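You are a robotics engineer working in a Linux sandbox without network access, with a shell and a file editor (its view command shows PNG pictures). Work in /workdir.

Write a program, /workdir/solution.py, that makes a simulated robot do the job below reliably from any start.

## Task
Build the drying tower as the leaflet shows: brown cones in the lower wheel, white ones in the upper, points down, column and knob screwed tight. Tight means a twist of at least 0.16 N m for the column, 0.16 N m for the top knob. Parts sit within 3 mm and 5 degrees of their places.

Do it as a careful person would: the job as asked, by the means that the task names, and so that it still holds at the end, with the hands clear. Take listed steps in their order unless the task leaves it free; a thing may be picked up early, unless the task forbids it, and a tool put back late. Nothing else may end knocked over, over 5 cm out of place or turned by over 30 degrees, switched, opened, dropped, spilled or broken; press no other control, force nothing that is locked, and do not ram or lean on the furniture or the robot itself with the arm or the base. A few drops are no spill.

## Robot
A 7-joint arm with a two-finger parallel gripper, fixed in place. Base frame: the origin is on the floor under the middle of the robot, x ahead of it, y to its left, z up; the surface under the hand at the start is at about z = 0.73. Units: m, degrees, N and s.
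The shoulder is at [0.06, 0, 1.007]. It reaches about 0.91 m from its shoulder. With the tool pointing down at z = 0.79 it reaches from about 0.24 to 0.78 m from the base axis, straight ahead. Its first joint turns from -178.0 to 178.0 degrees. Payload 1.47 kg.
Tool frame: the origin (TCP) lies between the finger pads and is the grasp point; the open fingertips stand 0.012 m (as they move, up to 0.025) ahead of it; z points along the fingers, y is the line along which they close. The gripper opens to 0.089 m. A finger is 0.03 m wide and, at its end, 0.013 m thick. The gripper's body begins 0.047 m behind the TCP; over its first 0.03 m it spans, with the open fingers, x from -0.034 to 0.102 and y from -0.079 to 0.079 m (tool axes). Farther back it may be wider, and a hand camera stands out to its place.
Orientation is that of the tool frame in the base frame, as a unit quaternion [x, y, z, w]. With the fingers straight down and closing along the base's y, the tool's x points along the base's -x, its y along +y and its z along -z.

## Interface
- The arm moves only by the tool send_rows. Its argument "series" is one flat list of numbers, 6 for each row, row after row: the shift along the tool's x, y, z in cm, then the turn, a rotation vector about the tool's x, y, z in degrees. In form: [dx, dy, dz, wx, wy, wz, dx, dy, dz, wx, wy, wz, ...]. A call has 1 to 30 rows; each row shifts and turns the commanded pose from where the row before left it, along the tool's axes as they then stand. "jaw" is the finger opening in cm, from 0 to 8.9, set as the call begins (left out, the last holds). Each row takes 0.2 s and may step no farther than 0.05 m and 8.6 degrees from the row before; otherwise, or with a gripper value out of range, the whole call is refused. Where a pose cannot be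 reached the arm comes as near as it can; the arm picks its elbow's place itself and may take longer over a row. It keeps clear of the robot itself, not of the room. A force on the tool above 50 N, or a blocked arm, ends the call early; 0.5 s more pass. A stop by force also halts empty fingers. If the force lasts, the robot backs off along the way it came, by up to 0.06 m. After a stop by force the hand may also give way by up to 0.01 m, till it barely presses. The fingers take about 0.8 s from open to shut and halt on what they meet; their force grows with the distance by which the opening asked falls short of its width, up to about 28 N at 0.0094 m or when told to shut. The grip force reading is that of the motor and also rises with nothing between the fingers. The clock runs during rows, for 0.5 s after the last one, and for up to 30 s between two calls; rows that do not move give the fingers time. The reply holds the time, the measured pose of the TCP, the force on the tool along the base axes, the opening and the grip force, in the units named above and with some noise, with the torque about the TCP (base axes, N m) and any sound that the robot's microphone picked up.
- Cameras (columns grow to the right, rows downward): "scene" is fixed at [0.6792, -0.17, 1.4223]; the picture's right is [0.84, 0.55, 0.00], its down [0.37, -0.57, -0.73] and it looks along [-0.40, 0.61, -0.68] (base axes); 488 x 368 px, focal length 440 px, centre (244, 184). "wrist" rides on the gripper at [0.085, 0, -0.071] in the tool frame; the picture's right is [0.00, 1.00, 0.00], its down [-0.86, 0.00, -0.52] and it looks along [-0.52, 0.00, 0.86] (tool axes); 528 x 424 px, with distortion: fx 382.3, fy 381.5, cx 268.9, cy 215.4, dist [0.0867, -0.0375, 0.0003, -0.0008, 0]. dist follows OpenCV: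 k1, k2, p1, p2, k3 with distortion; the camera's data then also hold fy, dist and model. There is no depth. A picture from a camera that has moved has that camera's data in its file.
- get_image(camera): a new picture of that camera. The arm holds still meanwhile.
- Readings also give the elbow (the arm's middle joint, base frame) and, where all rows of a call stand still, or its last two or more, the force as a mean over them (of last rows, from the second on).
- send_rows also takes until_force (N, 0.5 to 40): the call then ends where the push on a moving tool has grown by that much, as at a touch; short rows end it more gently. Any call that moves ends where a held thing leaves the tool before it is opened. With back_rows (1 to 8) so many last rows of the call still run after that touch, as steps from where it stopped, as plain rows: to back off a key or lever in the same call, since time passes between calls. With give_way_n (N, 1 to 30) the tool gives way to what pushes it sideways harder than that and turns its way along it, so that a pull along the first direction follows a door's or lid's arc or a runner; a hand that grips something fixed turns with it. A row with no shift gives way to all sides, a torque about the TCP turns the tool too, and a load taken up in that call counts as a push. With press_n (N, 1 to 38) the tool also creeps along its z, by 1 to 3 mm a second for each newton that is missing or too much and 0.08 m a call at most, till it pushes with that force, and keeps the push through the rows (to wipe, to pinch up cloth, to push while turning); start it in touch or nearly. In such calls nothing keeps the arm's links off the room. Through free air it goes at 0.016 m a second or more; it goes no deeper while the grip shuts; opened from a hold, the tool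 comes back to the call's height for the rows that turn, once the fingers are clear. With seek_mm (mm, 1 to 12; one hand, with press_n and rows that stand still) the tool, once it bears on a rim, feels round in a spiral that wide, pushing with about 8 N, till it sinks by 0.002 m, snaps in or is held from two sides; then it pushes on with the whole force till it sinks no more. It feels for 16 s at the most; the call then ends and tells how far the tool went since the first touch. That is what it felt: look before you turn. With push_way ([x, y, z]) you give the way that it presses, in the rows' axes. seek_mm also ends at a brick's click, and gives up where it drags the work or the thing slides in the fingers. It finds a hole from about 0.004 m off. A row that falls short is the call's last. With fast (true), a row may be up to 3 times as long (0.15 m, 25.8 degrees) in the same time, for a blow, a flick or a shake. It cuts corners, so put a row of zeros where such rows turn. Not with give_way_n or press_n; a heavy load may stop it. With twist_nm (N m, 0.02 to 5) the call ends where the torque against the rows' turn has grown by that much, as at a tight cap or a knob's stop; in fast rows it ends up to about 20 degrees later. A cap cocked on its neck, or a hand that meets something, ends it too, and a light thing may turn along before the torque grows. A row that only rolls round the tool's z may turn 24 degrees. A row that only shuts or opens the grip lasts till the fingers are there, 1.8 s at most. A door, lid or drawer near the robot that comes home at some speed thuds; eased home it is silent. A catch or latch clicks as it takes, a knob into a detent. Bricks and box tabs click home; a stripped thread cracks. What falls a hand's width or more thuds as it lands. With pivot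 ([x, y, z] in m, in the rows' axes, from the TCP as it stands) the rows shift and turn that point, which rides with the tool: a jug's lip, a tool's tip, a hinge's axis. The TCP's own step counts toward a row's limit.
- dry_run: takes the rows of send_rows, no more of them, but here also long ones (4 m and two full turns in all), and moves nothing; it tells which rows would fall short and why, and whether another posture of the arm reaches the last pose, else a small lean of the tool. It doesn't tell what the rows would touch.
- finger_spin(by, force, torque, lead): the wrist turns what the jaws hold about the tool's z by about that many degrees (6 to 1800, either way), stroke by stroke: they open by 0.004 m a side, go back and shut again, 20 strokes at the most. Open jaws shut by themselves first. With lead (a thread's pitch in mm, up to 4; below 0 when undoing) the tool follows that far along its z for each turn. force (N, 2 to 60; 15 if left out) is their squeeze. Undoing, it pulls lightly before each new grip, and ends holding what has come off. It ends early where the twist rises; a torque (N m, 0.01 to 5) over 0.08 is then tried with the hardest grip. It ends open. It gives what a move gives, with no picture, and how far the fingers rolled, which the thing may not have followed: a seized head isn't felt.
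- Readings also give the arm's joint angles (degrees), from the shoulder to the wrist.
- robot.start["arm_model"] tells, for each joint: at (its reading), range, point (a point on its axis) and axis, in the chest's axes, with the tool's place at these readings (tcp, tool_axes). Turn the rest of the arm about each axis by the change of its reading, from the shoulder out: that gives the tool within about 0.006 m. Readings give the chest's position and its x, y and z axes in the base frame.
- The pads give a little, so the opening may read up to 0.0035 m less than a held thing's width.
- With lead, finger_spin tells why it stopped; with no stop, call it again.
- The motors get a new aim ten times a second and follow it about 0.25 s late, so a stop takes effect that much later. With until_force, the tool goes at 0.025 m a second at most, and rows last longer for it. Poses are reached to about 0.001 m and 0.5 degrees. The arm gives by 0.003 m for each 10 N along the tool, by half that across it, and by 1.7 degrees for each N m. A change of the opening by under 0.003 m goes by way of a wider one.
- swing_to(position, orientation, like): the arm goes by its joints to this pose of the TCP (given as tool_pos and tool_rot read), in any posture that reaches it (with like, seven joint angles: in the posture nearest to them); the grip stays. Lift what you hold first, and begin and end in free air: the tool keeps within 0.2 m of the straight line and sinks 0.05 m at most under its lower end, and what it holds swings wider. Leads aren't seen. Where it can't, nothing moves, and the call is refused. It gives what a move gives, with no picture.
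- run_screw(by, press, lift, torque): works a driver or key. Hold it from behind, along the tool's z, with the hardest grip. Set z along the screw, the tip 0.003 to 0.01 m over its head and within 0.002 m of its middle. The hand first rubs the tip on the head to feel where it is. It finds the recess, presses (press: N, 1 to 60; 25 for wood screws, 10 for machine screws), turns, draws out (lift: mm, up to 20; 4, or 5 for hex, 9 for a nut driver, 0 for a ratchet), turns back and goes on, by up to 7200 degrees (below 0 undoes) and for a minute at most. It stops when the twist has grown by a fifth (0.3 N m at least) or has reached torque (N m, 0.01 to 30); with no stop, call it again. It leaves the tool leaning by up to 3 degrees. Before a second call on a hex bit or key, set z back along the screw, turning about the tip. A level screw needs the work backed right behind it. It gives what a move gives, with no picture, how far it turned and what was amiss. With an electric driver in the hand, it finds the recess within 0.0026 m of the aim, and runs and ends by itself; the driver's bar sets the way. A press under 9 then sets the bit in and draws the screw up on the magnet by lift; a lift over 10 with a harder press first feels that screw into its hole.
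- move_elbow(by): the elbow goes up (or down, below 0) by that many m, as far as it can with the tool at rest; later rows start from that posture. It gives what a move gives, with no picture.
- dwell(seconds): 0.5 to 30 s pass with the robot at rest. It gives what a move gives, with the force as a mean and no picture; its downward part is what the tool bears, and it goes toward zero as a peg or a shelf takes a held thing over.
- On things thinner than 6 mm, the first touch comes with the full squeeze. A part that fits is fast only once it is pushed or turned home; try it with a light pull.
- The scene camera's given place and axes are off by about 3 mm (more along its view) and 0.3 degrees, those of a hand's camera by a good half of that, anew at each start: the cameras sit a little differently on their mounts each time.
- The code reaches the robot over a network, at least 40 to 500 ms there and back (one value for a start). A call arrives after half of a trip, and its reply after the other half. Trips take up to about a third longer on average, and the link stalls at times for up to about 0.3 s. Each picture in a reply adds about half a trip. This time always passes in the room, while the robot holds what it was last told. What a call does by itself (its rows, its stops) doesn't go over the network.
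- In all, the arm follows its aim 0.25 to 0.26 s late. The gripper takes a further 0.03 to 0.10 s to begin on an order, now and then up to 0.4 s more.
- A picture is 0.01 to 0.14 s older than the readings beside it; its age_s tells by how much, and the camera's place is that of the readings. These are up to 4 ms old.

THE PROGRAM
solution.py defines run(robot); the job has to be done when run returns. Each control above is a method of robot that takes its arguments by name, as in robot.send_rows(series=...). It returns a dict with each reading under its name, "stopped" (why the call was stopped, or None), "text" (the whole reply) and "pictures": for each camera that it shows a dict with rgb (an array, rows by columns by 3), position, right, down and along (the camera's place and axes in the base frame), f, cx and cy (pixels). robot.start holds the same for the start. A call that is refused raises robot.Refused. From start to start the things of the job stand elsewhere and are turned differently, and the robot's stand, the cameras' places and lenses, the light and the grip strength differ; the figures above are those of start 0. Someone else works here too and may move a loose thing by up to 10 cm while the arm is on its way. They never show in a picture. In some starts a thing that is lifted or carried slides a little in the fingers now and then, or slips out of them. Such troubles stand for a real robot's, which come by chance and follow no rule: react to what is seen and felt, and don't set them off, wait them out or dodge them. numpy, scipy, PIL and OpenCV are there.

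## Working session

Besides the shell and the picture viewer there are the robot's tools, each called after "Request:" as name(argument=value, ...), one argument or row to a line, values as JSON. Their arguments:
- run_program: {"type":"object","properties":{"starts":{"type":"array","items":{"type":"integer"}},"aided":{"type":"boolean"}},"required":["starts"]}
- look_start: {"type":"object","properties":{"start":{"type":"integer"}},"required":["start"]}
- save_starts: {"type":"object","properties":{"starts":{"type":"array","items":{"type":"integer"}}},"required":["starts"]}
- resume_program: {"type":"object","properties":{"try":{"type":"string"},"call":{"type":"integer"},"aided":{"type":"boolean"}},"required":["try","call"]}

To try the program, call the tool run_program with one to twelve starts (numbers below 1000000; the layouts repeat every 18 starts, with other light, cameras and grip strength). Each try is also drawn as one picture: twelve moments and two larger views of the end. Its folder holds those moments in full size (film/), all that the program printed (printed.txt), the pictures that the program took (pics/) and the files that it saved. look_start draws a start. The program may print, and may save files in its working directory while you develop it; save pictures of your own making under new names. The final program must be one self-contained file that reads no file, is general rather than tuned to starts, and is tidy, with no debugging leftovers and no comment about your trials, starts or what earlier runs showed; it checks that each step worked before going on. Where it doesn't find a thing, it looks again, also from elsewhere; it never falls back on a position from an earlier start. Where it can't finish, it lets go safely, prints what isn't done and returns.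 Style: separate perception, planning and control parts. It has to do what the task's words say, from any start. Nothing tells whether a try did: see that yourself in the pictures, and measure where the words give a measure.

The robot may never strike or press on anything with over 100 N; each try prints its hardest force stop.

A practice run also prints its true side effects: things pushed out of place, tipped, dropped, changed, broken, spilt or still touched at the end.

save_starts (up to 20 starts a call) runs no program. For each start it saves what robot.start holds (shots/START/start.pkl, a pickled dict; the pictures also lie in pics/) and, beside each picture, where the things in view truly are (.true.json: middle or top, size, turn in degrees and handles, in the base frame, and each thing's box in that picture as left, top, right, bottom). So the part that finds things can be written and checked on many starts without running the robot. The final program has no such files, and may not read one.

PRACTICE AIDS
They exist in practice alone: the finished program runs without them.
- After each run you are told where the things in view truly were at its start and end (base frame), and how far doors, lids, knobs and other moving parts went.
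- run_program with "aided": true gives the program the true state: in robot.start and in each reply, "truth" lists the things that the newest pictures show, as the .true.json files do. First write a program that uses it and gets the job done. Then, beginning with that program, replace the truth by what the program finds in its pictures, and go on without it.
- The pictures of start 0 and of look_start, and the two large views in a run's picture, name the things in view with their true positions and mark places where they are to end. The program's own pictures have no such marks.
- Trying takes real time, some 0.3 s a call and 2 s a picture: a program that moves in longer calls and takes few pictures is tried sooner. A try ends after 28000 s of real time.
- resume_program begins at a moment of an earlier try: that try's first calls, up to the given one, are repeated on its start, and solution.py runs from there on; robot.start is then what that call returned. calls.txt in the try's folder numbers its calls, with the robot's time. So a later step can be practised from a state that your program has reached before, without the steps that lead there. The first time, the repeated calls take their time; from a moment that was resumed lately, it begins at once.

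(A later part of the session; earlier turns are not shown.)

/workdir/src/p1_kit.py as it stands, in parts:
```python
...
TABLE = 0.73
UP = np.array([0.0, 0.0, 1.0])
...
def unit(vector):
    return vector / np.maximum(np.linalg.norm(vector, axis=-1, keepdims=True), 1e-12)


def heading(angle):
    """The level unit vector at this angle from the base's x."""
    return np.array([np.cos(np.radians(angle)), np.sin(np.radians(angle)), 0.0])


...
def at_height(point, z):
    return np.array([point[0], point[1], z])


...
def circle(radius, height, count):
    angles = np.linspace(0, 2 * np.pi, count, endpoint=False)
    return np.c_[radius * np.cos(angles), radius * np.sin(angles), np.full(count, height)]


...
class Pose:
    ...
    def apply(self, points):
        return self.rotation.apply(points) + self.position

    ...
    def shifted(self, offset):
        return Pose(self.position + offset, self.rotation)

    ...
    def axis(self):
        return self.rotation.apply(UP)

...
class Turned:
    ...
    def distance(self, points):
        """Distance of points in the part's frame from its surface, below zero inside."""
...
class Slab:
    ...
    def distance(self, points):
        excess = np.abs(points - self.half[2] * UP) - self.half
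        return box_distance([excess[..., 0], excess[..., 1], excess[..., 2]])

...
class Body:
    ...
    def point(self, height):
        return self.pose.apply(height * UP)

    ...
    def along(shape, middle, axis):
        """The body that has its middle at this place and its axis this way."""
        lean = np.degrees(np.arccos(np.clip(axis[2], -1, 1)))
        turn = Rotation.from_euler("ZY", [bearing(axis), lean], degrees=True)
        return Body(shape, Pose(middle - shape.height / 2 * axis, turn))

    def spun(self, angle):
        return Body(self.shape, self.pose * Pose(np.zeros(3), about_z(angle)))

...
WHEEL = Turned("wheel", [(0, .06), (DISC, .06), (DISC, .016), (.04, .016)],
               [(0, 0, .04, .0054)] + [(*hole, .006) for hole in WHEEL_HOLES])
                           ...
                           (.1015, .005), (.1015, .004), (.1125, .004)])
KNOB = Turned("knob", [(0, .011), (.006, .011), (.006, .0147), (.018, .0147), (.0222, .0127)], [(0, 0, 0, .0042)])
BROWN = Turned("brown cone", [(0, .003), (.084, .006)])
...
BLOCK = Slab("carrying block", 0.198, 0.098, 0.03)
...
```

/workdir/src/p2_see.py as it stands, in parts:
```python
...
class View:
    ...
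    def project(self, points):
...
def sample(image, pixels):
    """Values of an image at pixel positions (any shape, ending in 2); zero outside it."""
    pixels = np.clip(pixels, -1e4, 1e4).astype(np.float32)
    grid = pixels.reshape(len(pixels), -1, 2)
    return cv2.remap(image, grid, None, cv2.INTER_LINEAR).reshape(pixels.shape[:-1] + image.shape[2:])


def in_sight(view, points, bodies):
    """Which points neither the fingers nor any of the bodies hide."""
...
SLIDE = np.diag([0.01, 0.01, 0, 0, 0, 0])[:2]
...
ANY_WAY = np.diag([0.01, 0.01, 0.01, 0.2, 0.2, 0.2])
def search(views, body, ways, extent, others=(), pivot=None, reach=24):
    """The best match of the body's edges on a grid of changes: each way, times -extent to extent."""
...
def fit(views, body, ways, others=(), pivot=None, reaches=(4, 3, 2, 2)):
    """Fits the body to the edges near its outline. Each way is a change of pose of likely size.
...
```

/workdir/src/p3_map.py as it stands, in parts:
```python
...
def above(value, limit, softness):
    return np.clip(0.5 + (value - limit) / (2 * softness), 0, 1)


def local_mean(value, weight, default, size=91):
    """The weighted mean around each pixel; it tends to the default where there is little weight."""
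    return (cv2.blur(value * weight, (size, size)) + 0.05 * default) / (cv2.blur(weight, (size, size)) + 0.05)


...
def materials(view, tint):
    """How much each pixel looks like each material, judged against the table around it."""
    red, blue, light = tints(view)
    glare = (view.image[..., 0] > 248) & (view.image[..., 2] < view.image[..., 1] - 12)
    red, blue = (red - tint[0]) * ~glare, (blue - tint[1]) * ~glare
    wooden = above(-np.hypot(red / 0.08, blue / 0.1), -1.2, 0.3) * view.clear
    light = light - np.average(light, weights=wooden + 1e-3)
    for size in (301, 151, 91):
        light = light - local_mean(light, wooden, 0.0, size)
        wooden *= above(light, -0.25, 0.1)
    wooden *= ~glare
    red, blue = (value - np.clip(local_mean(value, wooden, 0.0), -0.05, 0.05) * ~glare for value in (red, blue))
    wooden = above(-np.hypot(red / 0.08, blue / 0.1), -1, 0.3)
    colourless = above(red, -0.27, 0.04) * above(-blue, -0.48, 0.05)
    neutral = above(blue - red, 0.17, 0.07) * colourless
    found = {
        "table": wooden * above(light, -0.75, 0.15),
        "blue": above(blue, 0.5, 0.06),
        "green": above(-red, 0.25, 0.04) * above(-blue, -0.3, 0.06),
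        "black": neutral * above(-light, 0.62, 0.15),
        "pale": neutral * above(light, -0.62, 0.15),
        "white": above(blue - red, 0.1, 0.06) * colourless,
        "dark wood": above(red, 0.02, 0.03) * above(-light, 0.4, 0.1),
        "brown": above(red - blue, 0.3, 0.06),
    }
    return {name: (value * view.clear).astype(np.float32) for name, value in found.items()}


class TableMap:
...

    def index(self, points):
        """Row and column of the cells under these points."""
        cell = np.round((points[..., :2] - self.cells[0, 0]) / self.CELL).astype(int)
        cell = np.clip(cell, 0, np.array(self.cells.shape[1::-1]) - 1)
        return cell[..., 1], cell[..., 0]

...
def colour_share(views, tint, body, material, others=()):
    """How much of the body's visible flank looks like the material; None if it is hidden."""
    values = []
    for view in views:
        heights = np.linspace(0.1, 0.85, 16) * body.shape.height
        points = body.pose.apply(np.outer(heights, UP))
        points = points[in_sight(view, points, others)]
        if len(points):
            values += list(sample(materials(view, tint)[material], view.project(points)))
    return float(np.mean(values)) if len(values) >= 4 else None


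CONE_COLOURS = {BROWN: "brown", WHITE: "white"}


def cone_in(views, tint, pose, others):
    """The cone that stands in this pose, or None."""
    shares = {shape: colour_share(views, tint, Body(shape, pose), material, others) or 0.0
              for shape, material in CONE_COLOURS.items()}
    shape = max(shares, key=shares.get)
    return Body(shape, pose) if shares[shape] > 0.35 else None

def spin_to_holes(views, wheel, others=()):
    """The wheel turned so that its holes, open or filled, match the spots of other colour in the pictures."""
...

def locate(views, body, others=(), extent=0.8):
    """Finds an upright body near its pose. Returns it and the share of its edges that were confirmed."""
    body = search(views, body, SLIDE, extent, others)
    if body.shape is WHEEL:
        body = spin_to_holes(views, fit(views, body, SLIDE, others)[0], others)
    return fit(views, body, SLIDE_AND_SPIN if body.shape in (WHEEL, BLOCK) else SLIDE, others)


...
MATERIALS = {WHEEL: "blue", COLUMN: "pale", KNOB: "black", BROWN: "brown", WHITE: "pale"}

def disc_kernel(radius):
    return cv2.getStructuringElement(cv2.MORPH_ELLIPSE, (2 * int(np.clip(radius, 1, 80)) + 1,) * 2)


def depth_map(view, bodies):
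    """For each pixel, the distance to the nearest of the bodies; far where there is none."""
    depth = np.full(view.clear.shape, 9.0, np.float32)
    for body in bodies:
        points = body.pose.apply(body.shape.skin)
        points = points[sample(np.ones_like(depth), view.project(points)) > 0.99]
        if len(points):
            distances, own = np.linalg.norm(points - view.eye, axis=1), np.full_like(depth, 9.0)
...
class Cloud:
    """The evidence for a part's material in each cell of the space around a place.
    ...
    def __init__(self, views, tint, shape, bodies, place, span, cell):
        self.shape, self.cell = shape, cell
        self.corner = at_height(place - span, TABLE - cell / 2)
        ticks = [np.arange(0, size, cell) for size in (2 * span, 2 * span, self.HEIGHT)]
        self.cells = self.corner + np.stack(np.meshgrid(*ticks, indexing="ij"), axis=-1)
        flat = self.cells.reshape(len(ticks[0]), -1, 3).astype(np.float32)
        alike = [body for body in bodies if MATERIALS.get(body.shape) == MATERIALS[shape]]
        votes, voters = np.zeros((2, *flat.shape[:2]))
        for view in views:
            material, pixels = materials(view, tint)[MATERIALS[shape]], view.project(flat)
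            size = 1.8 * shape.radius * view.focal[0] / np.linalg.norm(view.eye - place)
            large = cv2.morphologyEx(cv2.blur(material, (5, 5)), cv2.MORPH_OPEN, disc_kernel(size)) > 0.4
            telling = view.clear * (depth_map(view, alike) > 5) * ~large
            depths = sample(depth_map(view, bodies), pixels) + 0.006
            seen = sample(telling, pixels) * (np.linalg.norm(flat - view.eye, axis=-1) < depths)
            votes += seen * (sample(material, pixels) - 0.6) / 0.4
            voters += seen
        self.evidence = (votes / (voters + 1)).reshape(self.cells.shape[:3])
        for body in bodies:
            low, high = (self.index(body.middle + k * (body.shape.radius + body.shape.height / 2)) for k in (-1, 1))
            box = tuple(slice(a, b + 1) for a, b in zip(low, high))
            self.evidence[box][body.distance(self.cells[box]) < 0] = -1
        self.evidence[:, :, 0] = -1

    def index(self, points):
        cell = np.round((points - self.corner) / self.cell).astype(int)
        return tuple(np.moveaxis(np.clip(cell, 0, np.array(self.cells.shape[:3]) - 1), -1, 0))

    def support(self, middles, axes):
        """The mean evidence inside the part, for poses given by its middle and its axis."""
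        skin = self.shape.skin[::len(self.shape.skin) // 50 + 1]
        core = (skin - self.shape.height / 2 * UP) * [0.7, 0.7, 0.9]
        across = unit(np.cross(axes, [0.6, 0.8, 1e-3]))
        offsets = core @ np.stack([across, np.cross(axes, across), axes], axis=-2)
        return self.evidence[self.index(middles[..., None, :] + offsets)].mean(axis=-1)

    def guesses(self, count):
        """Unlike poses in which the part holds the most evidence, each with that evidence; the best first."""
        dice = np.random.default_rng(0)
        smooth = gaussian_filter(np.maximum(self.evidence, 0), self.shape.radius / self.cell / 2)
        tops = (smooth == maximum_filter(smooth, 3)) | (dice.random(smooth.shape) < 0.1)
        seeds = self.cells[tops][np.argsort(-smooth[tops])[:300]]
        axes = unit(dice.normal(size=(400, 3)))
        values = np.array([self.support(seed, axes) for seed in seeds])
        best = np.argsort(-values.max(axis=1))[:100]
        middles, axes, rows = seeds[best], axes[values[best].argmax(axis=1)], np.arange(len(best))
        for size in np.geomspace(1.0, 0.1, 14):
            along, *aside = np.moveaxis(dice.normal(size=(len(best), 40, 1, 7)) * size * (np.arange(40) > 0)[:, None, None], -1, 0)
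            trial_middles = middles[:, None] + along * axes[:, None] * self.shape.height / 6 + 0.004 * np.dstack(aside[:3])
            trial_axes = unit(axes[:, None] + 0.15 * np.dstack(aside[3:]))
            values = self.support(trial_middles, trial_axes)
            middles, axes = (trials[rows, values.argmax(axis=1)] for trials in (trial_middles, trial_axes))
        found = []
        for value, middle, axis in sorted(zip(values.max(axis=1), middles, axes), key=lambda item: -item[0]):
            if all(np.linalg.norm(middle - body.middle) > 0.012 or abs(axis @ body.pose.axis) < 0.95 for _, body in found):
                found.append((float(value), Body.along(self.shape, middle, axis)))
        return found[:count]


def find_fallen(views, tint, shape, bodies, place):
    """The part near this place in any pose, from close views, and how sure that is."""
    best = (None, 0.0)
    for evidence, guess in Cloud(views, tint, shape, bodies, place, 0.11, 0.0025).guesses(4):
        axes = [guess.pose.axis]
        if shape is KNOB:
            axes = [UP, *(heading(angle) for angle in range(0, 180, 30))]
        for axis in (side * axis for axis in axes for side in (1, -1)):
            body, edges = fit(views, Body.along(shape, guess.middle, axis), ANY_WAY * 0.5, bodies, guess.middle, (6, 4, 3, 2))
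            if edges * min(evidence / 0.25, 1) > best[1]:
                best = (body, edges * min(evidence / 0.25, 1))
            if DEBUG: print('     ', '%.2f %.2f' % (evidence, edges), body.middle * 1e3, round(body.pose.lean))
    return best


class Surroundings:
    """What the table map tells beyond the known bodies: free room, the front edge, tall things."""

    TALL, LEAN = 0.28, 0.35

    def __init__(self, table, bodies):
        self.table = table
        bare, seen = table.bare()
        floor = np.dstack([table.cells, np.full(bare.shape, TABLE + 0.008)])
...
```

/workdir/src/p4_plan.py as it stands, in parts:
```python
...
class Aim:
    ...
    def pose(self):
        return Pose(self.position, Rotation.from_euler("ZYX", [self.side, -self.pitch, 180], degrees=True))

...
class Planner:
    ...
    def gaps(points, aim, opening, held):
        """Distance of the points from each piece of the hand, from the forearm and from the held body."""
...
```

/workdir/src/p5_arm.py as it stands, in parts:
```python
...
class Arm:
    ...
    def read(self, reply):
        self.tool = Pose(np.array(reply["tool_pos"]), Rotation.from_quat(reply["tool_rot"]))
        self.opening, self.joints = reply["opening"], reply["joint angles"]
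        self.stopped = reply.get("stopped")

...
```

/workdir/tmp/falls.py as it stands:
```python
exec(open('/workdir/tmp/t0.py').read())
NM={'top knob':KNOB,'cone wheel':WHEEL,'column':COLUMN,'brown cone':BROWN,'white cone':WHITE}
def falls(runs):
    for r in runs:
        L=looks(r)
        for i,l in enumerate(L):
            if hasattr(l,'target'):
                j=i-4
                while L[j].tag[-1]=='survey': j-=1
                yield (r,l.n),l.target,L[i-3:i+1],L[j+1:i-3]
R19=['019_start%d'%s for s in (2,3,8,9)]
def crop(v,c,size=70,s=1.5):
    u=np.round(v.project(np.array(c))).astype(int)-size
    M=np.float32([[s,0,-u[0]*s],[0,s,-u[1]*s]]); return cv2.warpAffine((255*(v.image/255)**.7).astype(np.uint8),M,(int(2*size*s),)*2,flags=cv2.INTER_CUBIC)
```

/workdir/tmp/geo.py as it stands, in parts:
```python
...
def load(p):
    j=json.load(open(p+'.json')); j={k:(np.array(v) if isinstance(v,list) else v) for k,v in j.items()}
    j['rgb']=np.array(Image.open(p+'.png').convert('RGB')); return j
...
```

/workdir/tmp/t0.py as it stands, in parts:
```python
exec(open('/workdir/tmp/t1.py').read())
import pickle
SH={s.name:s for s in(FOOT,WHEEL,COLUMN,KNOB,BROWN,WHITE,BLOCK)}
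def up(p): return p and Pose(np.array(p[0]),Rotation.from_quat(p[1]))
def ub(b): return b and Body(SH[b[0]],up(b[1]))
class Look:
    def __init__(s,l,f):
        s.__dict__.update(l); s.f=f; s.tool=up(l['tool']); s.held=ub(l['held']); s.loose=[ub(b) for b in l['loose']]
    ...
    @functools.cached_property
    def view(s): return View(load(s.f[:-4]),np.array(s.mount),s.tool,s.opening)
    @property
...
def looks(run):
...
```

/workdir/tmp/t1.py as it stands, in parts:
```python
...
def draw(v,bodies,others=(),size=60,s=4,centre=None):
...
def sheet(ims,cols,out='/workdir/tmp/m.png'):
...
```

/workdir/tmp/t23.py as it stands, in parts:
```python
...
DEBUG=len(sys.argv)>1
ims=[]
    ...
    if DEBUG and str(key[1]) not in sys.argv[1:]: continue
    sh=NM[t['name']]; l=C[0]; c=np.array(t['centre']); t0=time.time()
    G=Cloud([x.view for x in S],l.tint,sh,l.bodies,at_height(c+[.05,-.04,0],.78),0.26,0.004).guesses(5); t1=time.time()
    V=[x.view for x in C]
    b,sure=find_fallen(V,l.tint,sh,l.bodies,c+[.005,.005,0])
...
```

```bash
cd /workdir; python - <<'E'
s=open('src/p3_map.py').read()
s=s.replace('''    glare = (view.image[..., 0] > 248) & (view.image[..., 2] < view.image[..., 1] - 12)
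''','''    glare = (view.image[..., 0] > 248) & (view.image[..., 2] < view.image[..., 1] - 12)
    glare &= broad(glare, 7, 10)
''')
s=s.replace('"brown": above(red - blue, 0.3, 0.06)','"brown": above(red - blue, 0.22, 0.05)')
s=s.replace('''def disc_kernel(radius):
    return cv2.getStructuringElement(cv2.MORPH_ELLIPSE, (2 * int(np.clip(radius, 1, 80)) + 1,) * 2)


''','')
s=s.replace('''def local_mean(''','''def disc_kernel(radius):
    return cv2.getStructuringElement(cv2.MORPH_ELLIPSE, (2 * int(np.clip(radius, 1, 80)) + 1,) * 2)


def broad(mask, radius, rim):
    """The parts of a mask that can hold a disc of this radius, with a rim around them; in pixels."""
    core = cv2.distanceTransform(mask.astype(np.uint8), cv2.DIST_L2, 5) > radius
    return cv2.distanceTransform((~core).astype(np.uint8), cv2.DIST_L2, 5) < radius + rim


def local_mean(''')
a=s.index('        for view in views:\n            material, pixels'); b=s.index('    def index(self, points):\n        cell = np.round((points - self.corner)')
s=s[:a]+'''        for view in views:
            found, pixels, depths = materials(view, tint), view.project(flat), depth_map(view, bodies)
            size = (shape.radius + 0.005) * view.focal[0] / np.linalg.norm(view.eye - place)
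            foreign = broad((cv2.blur(found["table"], (3, 3)) < 0.5) & (depths > 5), 1.2 * size, 0.5 * size)
            telling = view.clear * (depth_map(view, alike) > 5) * ~foreign
            seen = sample(telling, pixels) * (np.linalg.norm(flat - view.eye, axis=-1) < sample(depths, pixels) + 0.006)
            votes += seen * (sample(found[MATERIALS[shape]], pixels) - 0.6) / 0.4
            voters += seen
        self.evidence = (votes / (voters + 1)).reshape(self.cells.shape[:3])
        self.gaps = self.cells[..., 2] - TABLE
        for body in bodies:
            low, high = (self.index(body.middle + k * (body.shape.radius + 0.05)) for k in (-1, 1))
            box = tuple(slice(a, b + 1) for a, b in zip(low, high))
            self.gaps[box] = np.minimum(self.gaps[box], body.distance(self.cells[box]))
        self.evidence[self.gaps < 0] = -1
        self.evidence[self.gaps > max(shape.height, 2 * shape.radius)] = -1

'''+s[b:]
s=s.replace('''        """The mean evidence inside the part, for poses given by its middle and its axis."""''','''        """The mean evidence inside the part, less if it hovers, for poses given by its middle and its axis."""''')
s=s.replace('''        return self.evidence[self.index(middles[..., None, :] + offsets)].mean(axis=-1)
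''','''        cells = self.index(middles[..., None, :] + offsets)
        return self.evidence[cells].mean(axis=-1) - 20 * np.maximum(self.gaps[cells].min(axis=-1) - 0.008, 0)
''')
s=s.replace("tops = (smooth == maximum_filter(smooth, 3)) | (dice.random(smooth.shape) < 0.1)","tops = smooth == maximum_filter(smooth, 3)")
open('src/p3_map.py','w').write(s)
s=open('tmp/t23.py').read()
s=s.replace("ims=[]","ims=[]; GT={k:ub(v) for k,v in pickle.load(open('/workdir/tmp/gt19.pkl','rb')).items()}")
s=s.replace("t0=time.time()\n","t0=time.time()\n    names=[x for y in C+S for x in y.truth]; l.loose=l.loose+[g for k,g in GT.items() if k[0]==key[0] and k[1]<key[1] and any(np.linalg.norm(g.middle-x['centre'])<.005 for x in names)]\n")
open('tmp/t23.py','w').write(s)
E
python tmp/t23.py | cut -c6-; python tmp/t23.py 236 | sort -k2 -r | head -6
```

```text
2 141 brown cone 0 | wide 0.49:3 0.07:116 0.00:150 0.00:368 0.00:367 | 0.81 (array([-1.2, -0.1,  1.4]), 0) 3 2 s
2 230 brown cone 88 | wide 0.68:6 0.67:30 0.67:37 0.66:30 0.66:15 | 0.93 (array([-0.3, -0.1,  0.5]), 88) 2 2 s
2 291 knob 180 | wide 0.58:7 0.48:170 0.00:366 0.00:366 0.00:353 | 0.67 (array([-1.1, -0.5,  2.4]), 179) 2 7 s
2 338 white cone 57 | wide 0.66:29 0.54:14 0.01:73 0.01:115 0.01:110 | 0.40 (array([-27.5,  10.2,  -5.7]), 92) 2 2 s
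2 417 white cone 0 | wide 0.50:17 0.11:36 0.05:280 0.01:254 0.01:273 | 0.37 (array([-0.8, -0. , 17.3]), 2) 2 2 s
3 121 brown cone 0 | wide 0.35:4 0.08:101 0.07:95 0.01:108 0.00:353 | 0.82 (array([-0.4, -0.8,  1.7]), 0) 2 2 s
3 190 brown cone 5 | wide 0.58:180 0.50:350 0.18:168 0.12:22 0.08:312 | 0.47 (array([-0.9, -0.9, 13.6]), 5) 2 2 s
3 248 knob 0 | wide 0.67:4 0.24:247 0.00:366 0.00:366 0.00:353 | 0.81 (array([-0.7, -0.6,  0.3]), 1) 2 6 s
3 283 white cone 20 | wide 0.56:7 0.53:38 0.49:69 0.41:87 0.13:255 | 0.56 (array([-2.3, -0.6,  6.9]), 20) 2 2 s
3 365 white cone 112 | wide 0.54:32 0.50:230 0.46:48 0.40:39 0.22:226 | 0.82 (array([ 0.1, -0.1,  0.8]), 112) 2 2 s
8 119 brown cone 0 | wide 0.18:21 0.13:219 0.08:231 0.03:275 0.00:368 | 0.48 (array([-0.5, -1. , 17.7]), 1) 2 2 s
8 203 brown cone 0 | wide 0.45:7 0.32:12 0.08:63 0.08:68 0.06:63 | 0.74 (array([ 0.2, -0.7,  1.2]), 0) 2 2 s
8 251 brown cone 0 | wide 0.37:80 0.27:86 0.25:90 0.19:47 0.15:59 | 0.48 (array([ 25.9, -80.1, -19.7]), 14) 2 2 s
8 311 knob 0 | wide 0.60:3 0.40:226 0.17:197 0.10:255 0.00:360 | 0.77 (array([ 0.1, -0.6,  0.3]), 0) 2 8 s
8 364 white cone 79 | wide 0.45:31 0.37:11 0.37:2 0.16:64 0.14:52 | 0.67 (array([-2.6, -5.3, -0.9]), 79) 2 2 s
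8 451 white cone 88 | wide 0.66:2 0.56:422 0.52:421 0.51:407 0.50:428 | 0.82 (array([ 0. , -2.2,  0.7]), 88) 2 2 s
8 500 white cone 90 | wide 0.46:123 0.46:108 0.45:99 0.45:68 0.43:94 | 0.39 (array([-6.4, -1.3, -3.2]), 73) 2 2 s
8 565 white cone 88 | wide 0.62:31 0.56:8 0.54:403 0.50:406 0.43:25 | 0.81 (array([-22.7,  23.9,   0.8]), 88) 2 2 s
9 109 brown cone 0 | wide 0.54:4 0.32:76 0.00:375 0.00:375 0.00:375 | 0.86 (array([0.3, 0.3, 1. ]), 0) 2 2 s
9 180 brown cone 88 | wide 0.51:4 0.23:127 0.01:119 0.00:375 0.00:375 | 0.56 (array([-0.3,  0.2,  0.3]), 88) 2 2 s
9 236 knob 180 | wide 0.37:268 0.27:253 0.00:366 0.00:366 0.00:356 | 0.76 (array([ 0.3, -0.1,  0.3]), 2) 2 5 s
9 332 white cone 79 | wide 0.64:121 0.58:3 0.50:246 0.50:42 0.35:26 | 0.86 (array([0.1, 0.4, 0.3]), 79) 2 2 s
start9 236 knob 180 | wide 0.37:268 0.27:253 0.00:366 0.00:366 0.00:356 | 0.76 (array([ 0.3, -0.1,  0.3]), 2) 2 5 s
      0.70 0.76 [269.3  14.9 741.3] 2
      0.70 0.74 [269.3  14.9 743. ] 179
      0.70 0.41 [269.   14.4 742.3] 91
      0.70 0.40 [269.9  15.5 742.1] 99
      0.70 0.40 [269.7  14.6 742.5] 99
```

```bash
cd /workdir; cat > tmp/t26.py <<'E'
exec(open('/workdir/tmp/falls.py').read())
ims=[]; D=[]
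for key,t,C,S in falls(R19):
    if t['name']!='top knob': continue
    c=at_height(t['centre'],.7411); V=[x.view for x in C]; l=C[0]
    for ax in (UP,-UP):
        b,e=fit(V,Body.along(KNOB,c,ax),SLIDE,l.bodies); print(key,t['tilt'],ax[2],'%.2f'%e)
        if key[1] in (236,248): ims+= [draw(v,[b],l.bodies,size=38,s=4) for v in V[:2]]
        if (ax[2]>0)==(t['tilt']<90): D.append((V,b,l.bodies))
sheet(ims,4)
# offsets per rim, for the true hypothesis
for V,b,oth in D:
    out=[]
    for h,r in KNOB.profile:
        best=[]
        for dh in np.arange(-.003,.0031,.0005):
          for dr in np.arange(-.002,.0021,.0005):
            tot=n=0
            for v in V:
                P0=b.pose.apply(circle(r,h,40)); k=in_sight(v,P0,[b,*oth]); P=b.pose.apply(circle(r+dr,h+dh,40))[k]
                if len(P):
                    g=v.__dict__.setdefault('g',np.hypot(cv2.Sobel(np.log(v.image.mean(2)+10),-1,1,0),cv2.Sobel(np.log(v.image.mean(2)+10),-1,0,1))); tot+=sample(g,v.project(P)).sum(); n+=len(P)
            if n>20: best.append((tot/n,h+dh,r+dr))
        if best: m=max(best); out.append('(%.1f,%.1f)->(%.1f,%.1f):%.2f'%(h*1e3,r*1e3,m[1]*1e3,m[2]*1e3,m[0]))
    print(round(b.pose.lean),*out)
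E
python tmp/t26.py
```

```text
('019_start2', 291) 180 1.0 0.65
('019_start2', 291) 180 -1.0 0.42
('019_start3', 248) 0 1.0 0.81
('019_start3', 248) 0 -1.0 0.43
('019_start8', 311) 0 1.0 0.77
('019_start8', 311) 0 -1.0 0.41
('019_start9', 236) 180 1.0 0.76
('019_start9', 236) 180 -1.0 0.51
180 (0.0,11.0)->(-3.0,11.0):0.93 (6.0,11.0)->(3.0,9.0):0.78 (6.0,14.7)->(4.0,14.7):1.09 (18.0,14.7)->(15.0,14.7):1.10 (22.2,12.7)->(24.2,10.7):1.40
0 (6.0,14.7)->(5.5,14.2):1.70 (18.0,14.7)->(17.5,14.7):1.39 (22.2,12.7)->(19.2,14.2):1.36
0 (6.0,14.7)->(6.0,14.2):1.55 (18.0,14.7)->(17.5,14.7):1.22 (22.2,12.7)->(19.2,14.2):1.19
180 (0.0,11.0)->(0.5,13.0):1.24 (6.0,11.0)->(3.0,9.0):0.82 (6.0,14.7)->(4.5,14.7):1.77 (18.0,14.7)->(17.0,14.2):1.76 (22.2,12.7)->(25.2,10.7):2.03
```

View /workdir/tmp/m.png

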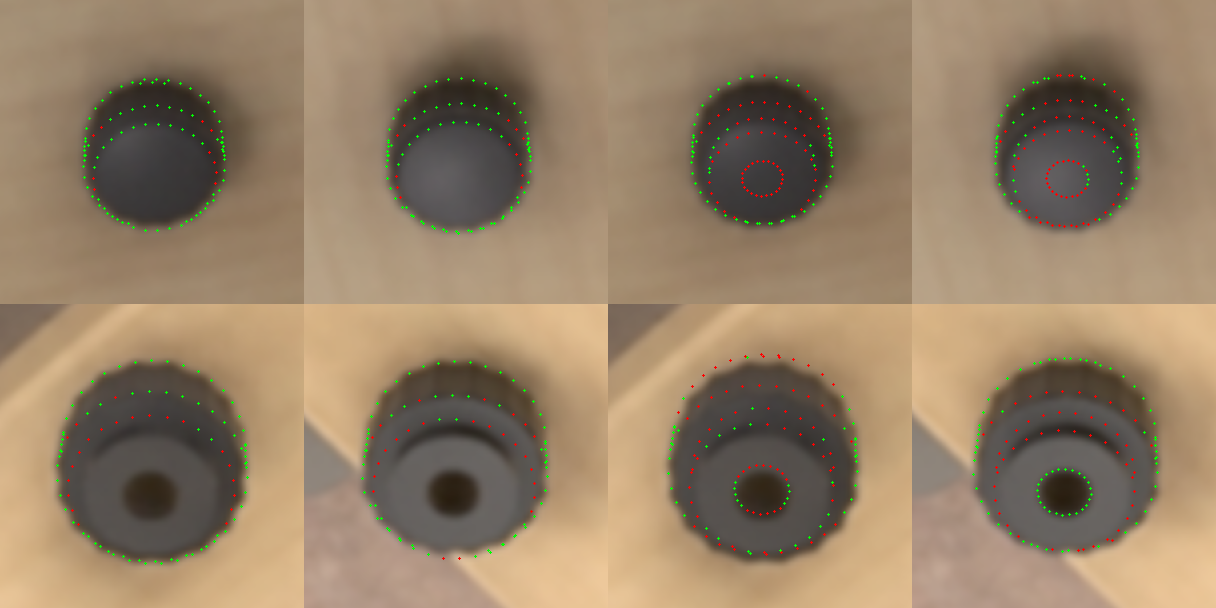

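```bash
cd /workdir; python - <<'E'
s=open('src/p1_kit.py').read()
s=s.replace('''[(0, .011), (.006, .011), (.006, .0147), (.018, .0147), (.0222, .0127)], [(0, 0, 0, .0042)])''','''[(0, .0108), (.005, .0108), (.005, .0146), (.0177, .0146), (.0222, .0127)], [(0, 0, 0, .004)])''')
s=s.replace('''    def spun(self, angle):
''','''    def flipped(self):
        return Body.along(self.shape, self.middle, -self.pose.axis)

    def spun(self, angle):
''')
open('src/p1_kit.py','w').write(s)
s=open('src/p3_map.py').read()
a=s.index('def find_fallen'); b=s.index('class Surroundings:')
s=s[:a]+'''def find_fallen(views, tint, shape, bodies, place):
    """The part near this place in any pose, from close views, and how sure that is."""
    best = (None, 0.0)
    for evidence, guess in Cloud(views, tint, shape, bodies, place, 0.11, 0.0025).guesses(5):
        axes = [guess.pose.axis, -guess.pose.axis]
        if shape is KNOB:
            axes = [UP, *(heading(angle) for angle in range(0, 180, 30))]
        for axis in axes if evidence > 0.1 else []:
            body, _ = fit(views, Body.along(shape, guess.middle, axis), ANY_WAY * 0.5, bodies, guess.middle, (6, 4))
            body = slide_along(views, body, bodies)
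            if shape is KNOB and ends_swapped(views, body, bodies):
                body = body.flipped()
            if shape is WHEEL:
                body = spin_to_holes(views, body, bodies)
            body, edges = fit(views, body, ANY_WAY * 0.5, bodies, body.middle)
            if edges > best[1] and min(gap_to(body, bodies), 0.0) > -0.004:
                best = (body, edges)
            if DEBUG: print('     ', '%.2f %.2f' % (evidence, edges), body.middle * 1e3, round(body.pose.lean), '%.1f' % (gap_to(body, bodies) * 1e3))
    return best


'''+s[b:]
s=s.replace('''def locate(views, body, others=(), extent=0.8):
    """Finds an upright body near its pose. Returns it and the share of its edges that were confirmed."""
    body = search(views, body, SLIDE, extent, others)
''','''def ends_swapped(views, knob, others):
    """Whether the knob's bore, a dark spot amid one end, shows where this pose has its top."""
    darkness = []
    for height in (-0.0005, KNOB.height + 0.0005):
        points = knob.pose.apply(np.vstack([circle(0.0015, height, 6), circle(0.007, height, 6)]))
        lights = [np.log(sample(view.image, view.project(points)).sum(axis=1) + 12) for view in views
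                  if in_sight(view, points, [knob, *others]).all()]
        darkness.append(np.mean([np.median(light[6:]) - light[:6].mean() for light in lights] or [0.2]))
    if DEBUG: print('         bore', darkness)
    return darkness[1] > darkness[0]


def slide_along(views, body, others):
    """The body moved along its axis to where the views confirm most of its edges."""
    trials = [Body(body.shape, body.pose.shifted(body.pose.axis * body.shape.height * share))
              for share in np.linspace(-0.4, 0.4, 23)]
    return max(trials, key=lambda trial: fit(views, trial, SLIDE * 0.05, others, reaches=(2,))[1])


def gap_to(body, others):
    """How far the body is from the table and from the other bodies; below zero where it cuts into one."""
    skin = body.pose.apply(body.shape.skin)
    return min([skin[:, 2].min() - TABLE, *(other.distance(skin).min() for other in others if other.shape is not BLOCK)])


def locate(views, body, others=(), extent=0.8):
    """Finds a body near its pose. Returns it and the share of its edges that were confirmed."""
    body = search(views, body, SLIDE, extent, others)
''')
open('src/p3_map.py','w').write(s)
E
python tmp/t23.py | cut -c6- | sed 's/wide.*| //'; python tmp/t23.py 236 311| grep bore | head -20 | cut -c1-80 | awk 'NR%3==1'
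```

```text
2 141 brown cone 0 | 0.81 (array([-1.2, -0.1,  1.4]), 0) 3 4 s
2 230 brown cone 88 | 0.93 (array([-0.3, -0.1,  0.5]), 88) 3 6 s
2 291 knob 180 | 0.70 (array([-1. , -0.4,  1.7]), 179) 2 12 s
2 338 white cone 57 | 0.30 (array([-26.8,   9. ,  -6.6]), 79) 2 7 s
2 417 white cone 0 | 0.79 (array([-0.7, -0.8,  1.2]), 0) 2 3 s
3 121 brown cone 0 | 0.83 (array([-0.4, -0.8,  1.7]), 0) 2 2 s
3 190 brown cone 5 | 0.00 None 2 3 s
3 248 knob 0 | 0.80 (array([-0.7, -0.6,  0.8]), 1) 2 5 s
3 283 white cone 20 | 0.74 (array([-0.5, -0.7,  0.9]), 19) 2 3 s
3 365 white cone 112 | 0.82 (array([ 0.1, -0.1,  0.8]), 112) 2 2 s
8 119 brown cone 0 | 0.35 (array([154.3, -22. , -50.4]), 82) 2 4 s
8 203 brown cone 0 | 0.73 (array([ 0.2, -0.7,  1.2]), 0) 2 5 s
8 251 brown cone 0 | 0.30 (array([147.5, -99.5, -46.1]), 75) 2 8 s
8 311 knob 0 | 0.74 (array([ 0.1, -0.6,  0.8]), 0) 2 5 s
8 364 white cone 79 | 0.83 (array([ 0. , -1.1,  0. ]), 80) 2 4 s
8 451 white cone 88 | 0.82 (array([ 0. , -2.2,  0.7]), 88) 2 3 s
8 500 white cone 90 | 0.44 (array([-0. , -0.7, -0.4]), 75) 2 9 s
8 565 white cone 88 | 0.81 (array([-22.7,  23.9,   0.8]), 88) 2 6 s
9 109 brown cone 0 | 0.86 (array([0.3, 0.3, 1. ]), 0) 2 4 s
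9 180 brown cone 88 | 0.57 (array([-0.3,  0.1,  0.6]), 89) 2 6 s
9 236 knob 180 | 0.74 (array([ 0.4, -0.1,  1.5]), 179) 2 6 s
9 332 white cone 79 | 0.85 (array([0.1, 0.4, 0.3]), 79) 2 7 s
         bore [np.float64(0.2), np.float32(-0.056874514)]
         bore [np.float32(0.101532936), np.float32(0.015552521)]
         bore [np.float32(0.07123971), np.float32(-0.0076072216)]
         bore [np.float32(0.02088213), np.float32(-0.0282166)]
         bore [np.float32(0.022849321), np.float32(0.06480694)]
```

```bash
cd /workdir; python - <<'E'
s=open('src/p3_map.py').read()
s=s.replace(" and min(gap_to(body, bodies), 0.0) > -0.004:",":").replace(", '%.1f' % (gap_to(body, bodies) * 1e3))",")").replace("    if DEBUG: print('         bore', darkness)\n","")
a=s.index('def gap_to'); b=s.index('def locate'); s=s[:a]+s[b:]
s=s.replace("        alike = [body","        self.telling = []\n        alike = [body").replace("            voters += seen\n","            voters += seen\n            self.telling.append(telling)\n")
open('src/p3_map.py','w').write(s)
E
cat > tmp/t24.py <<'E'
exec(open('/workdir/tmp/falls.py').read())
ims=[]; GT={k:ub(v) for k,v in pickle.load(open('/workdir/tmp/gt19.pkl','rb')).items()}
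for key,t,C,S in falls(R19):
    if str(key[1]) not in sys.argv[1:]: continue
    sh=NM[t['name']]; l=C[0]; c=np.array(t['centre'])
    names=[x for y in C+S for x in y.truth]; l.loose=l.loose+[g for k,g in GT.items() if k[0]==key[0] and k[1]<key[1] and any(np.linalg.norm(g.middle-x['centre'])<.005 for x in names)]
    cl=Cloud([x.view for x in C],l.tint,sh,l.bodies,c,0.11,0.0025); G=cl.guesses(5); g=GT[key]
    print(key,[round(e,2) for e,_ in G],'true %.2f'%cl.support(g.middle,g.pose.axis))
    for x,tel in zip(C,cl.telling):
        v=x.view; m=materials(v,l.tint)[MATERIALS[sh]]; im=(255*(v.image/255)**.7*0.7); im[...,1]+=m*75; im[...,0]+=(1-tel)*90; im=im.clip(0,255).astype(np.uint8).copy()
        for e,h in G[:3]: cv2.line(im,*[tuple(map(int,v.project(h.point(k)))) for k in (0,sh.height)],(255,0,0),1)
        cv2.line(im,*[tuple(map(int,v.project(g.point(k)))) for k in (0,sh.height)],(0,0,255),1)
        u=np.round(v.project(c)).astype(int)-110
        ims.append(cv2.warpAffine(im,np.float32([[1.3,0,-u[0]*1.3],[0,1.3,-u[1]*1.3]]),(286,286)))
sheet(ims,4)
E
python tmp/t24.py 338 251 500
```

```text
('019_start2', 338) [0.37, 0.25, 0.21, 0.21, 0.19] true 0.75
('019_start8', 251) [0.34, 0.27, 0.16, 0.12, 0.11] true 0.56
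('019_start8', 500) [0.48, 0.29, 0.19, 0.15, 0.13] true 0.26
```

```bash
cd /workdir; python - <<'E'
s=open('src/p3_map.py').read()
a=s.index('    def support(self'); b=s.index('def find_fallen')
s=s[:a]+'''    def support(self, middles, axes, doubt=1.0):
        """The mean evidence inside the part, less if it hovers, for poses given by its middle and its axis.

        The doubt is the weight of the evidence against it.
        """
        skin = self.shape.skin[::len(self.shape.skin) // 50 + 1]
        core = (skin - self.shape.height / 2 * UP) * [0.7, 0.7, 0.9]
        across = unit(np.cross(axes, [0.6, 0.8, 1e-3]))
        cells = self.index(middles[..., None, :] + core @ np.stack([across, np.cross(axes, across), axes], axis=-2))
        evidence, hovering = self.evidence[cells], np.maximum(self.gaps[cells].min(axis=-1) - 0.008, 0)
        return np.maximum(evidence, doubt * evidence).mean(axis=-1) - 20 * doubt * hovering

    def guesses(self, count):
        """Unlike poses in which the part holds the most evidence, each with that evidence; the best first."""
        dice = np.random.default_rng(0)
        smooth = gaussian_filter(np.maximum(self.evidence, 0), self.shape.radius / self.cell / 2)
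        tops = smooth == maximum_filter(smooth, 3)
        middles = np.repeat(self.cells[tops][np.argsort(-smooth[tops])[:70]], 3, axis=0)
        choices = unit(dice.normal(size=(len(middles), 300, 3)))
        rows = np.arange(len(middles))
        axes = choices[rows, self.support(middles[:, None], choices, 0.0).argmax(axis=1)]
        for size, doubt in zip(np.geomspace(1.0, 0.1, 16), np.linspace(0, 1, 16) ** 2):
            steps = dice.normal(size=(len(rows), 40, 7)) * size * (np.arange(40) > 0)[:, None]
            trial_middles = (middles[:, None] + steps[..., :1] * axes[:, None] * self.shape.height / 4
                             + 0.003 * steps[..., 1:4])
            trial_axes = unit(axes[:, None] + 0.12 * steps[..., 4:])
            values = self.support(trial_middles, trial_axes, doubt)
            middles, axes = (trials[rows, values.argmax(axis=1)] for trials in (trial_middles, trial_axes))
        found = []
        for value, middle, axis in sorted(zip(values.max(axis=1), middles, axes), key=lambda item: -item[0]):
            if all(np.linalg.norm(middle - other.middle) > 0.02 or abs(axis @ other.pose.axis) < 0.97
                   for _, other in found):
                found.append((float(value), Body.along(self.shape, middle, axis)))
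        return found[:count]


'''+s[b:]
open('src/p3_map.py','w').write(s)
E
python tmp/t23.py | cut -c6- 
```

```text
2 141 brown cone 0 | wide 0.50:3 0.05:112 0.00:150 0.00:351 0.00:298 | 0.81 (array([-1.2, -0.1,  1.4]), 0) 4 5 s
2 230 brown cone 88 | wide 0.68:3 0.68:13 0.68:21 0.68:35 0.67:35 | 0.93 (array([-0.3, -0.1,  0.5]), 88) 3 9 s
2 291 knob 180 | wide 0.60:6 0.59:3 0.50:181 0.48:177 0.00:360 | 0.70 (array([-1. , -0.4,  1.7]), 179) 4 28 s
2 338 white cone 57 | wide 0.67:33 0.66:3 0.56:11 0.02:111 0.00:118 | 0.77 (array([-1. , -0.5,  0.7]), 57) 4 8 s
2 417 white cone 0 | wide 0.57:16 0.28:35 0.02:286 0.02:256 0.01:244 | 0.68 (array([-0.9, -0.8, -3.6]), 0) 4 4 s
3 121 brown cone 0 | wide 0.63:3 0.07:110 0.05:102 0.00:368 0.00:346 | 0.82 (array([-0.4, -0.8,  1.7]), 0) 3 4 s
3 190 brown cone 5 | wide 0.63:181 0.50:349 0.50:381 0.22:167 0.18:153 | 0.86 (array([-0.3, -0.9,  0.8]), 5) 4 6 s
3 248 knob 0 | wide 0.69:5 0.63:5 0.62:4 0.31:248 0.26:250 | 0.80 (array([-0.7, -0.6,  0.8]), 0) 3 6 s
3 283 white cone 20 | wide 0.55:7 0.55:42 0.47:99 0.18:261 0.18:258 | 0.74 (array([-0.5, -0.7,  0.9]), 19) 3 5 s
3 365 white cone 112 | wide 0.54:32 0.52:15 0.50:231 0.50:23 0.48:21 | 0.83 (array([ 0.1, -0.1,  0.8]), 112) 3 4 s
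8 119 brown cone 0 | wide 0.21:18 0.20:217 0.00:344 0.00:329 0.00:370 | 0.79 (array([ 0. , -0.9,  1.4]), 0) 3 6 s
8 203 brown cone 0 | wide 0.46:7 0.09:64 0.06:76 0.04:57 0.02:27 | 0.86 (array([-41. ,  44.7, -19.8]), 0) 3 9 s
8 251 brown cone 0 | wide 0.38:80 0.30:95 0.22:45 0.18:52 0.04:7 | 0.83 (array([ 0.4, -0.5,  0.2]), 0) 3 8 s
8 311 knob 0 | wide 0.61:3 0.59:3 0.59:5 0.46:219 0.44:224 | 0.75 (array([ 0.1, -0.6,  0.8]), 0) 3 10 s
8 364 white cone 79 | wide 0.46:32 0.43:8 0.41:4 0.14:70 0.13:56 | 0.83 (array([ 0. , -1.1,  0. ]), 80) 3 8 s
8 451 white cone 88 | wide 0.66:3 0.65:425 0.56:425 0.51:399 0.48:39 | 0.82 (array([ 0. , -2.2,  0.7]), 88) 4 6 s
8 500 white cone 90 | wide 0.47:107 0.46:123 0.45:69 0.43:93 0.42:325 | 0.81 (array([-0.1, -1. ,  1. ]), 90) 3 10 s
8 565 white cone 88 | wide 0.62:31 0.58:6 0.54:403 0.50:417 0.46:376 | 0.82 (array([-22.7,  23.9,   0.8]), 88) 3 7 s
9 109 brown cone 0 | wide 0.54:4 0.32:76 0.05:197 0.00:356 0.00:345 | 0.86 (array([0.3, 0.3, 1. ]), 0) 3 5 s
9 180 brown cone 88 | wide 0.59:2 0.21:128 0.09:117 0.00:323 0.00:466 | 0.54 (array([-0.1,  0.5, -0.2]), 88) 3 6 s
9 236 knob 180 | wide 0.35:272 0.26:256 0.00:167 0.00:150 0.00:359 | 0.75 (array([ 0.3, -0.1,  1.5]), 179) 2 14 s
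9 332 white cone 79 | wide 0.68:123 0.58:2 0.58:11 0.50:244 0.50:40 | 0.85 (array([0.1, 0.4, 0.3]), 79) 3 7 s
```

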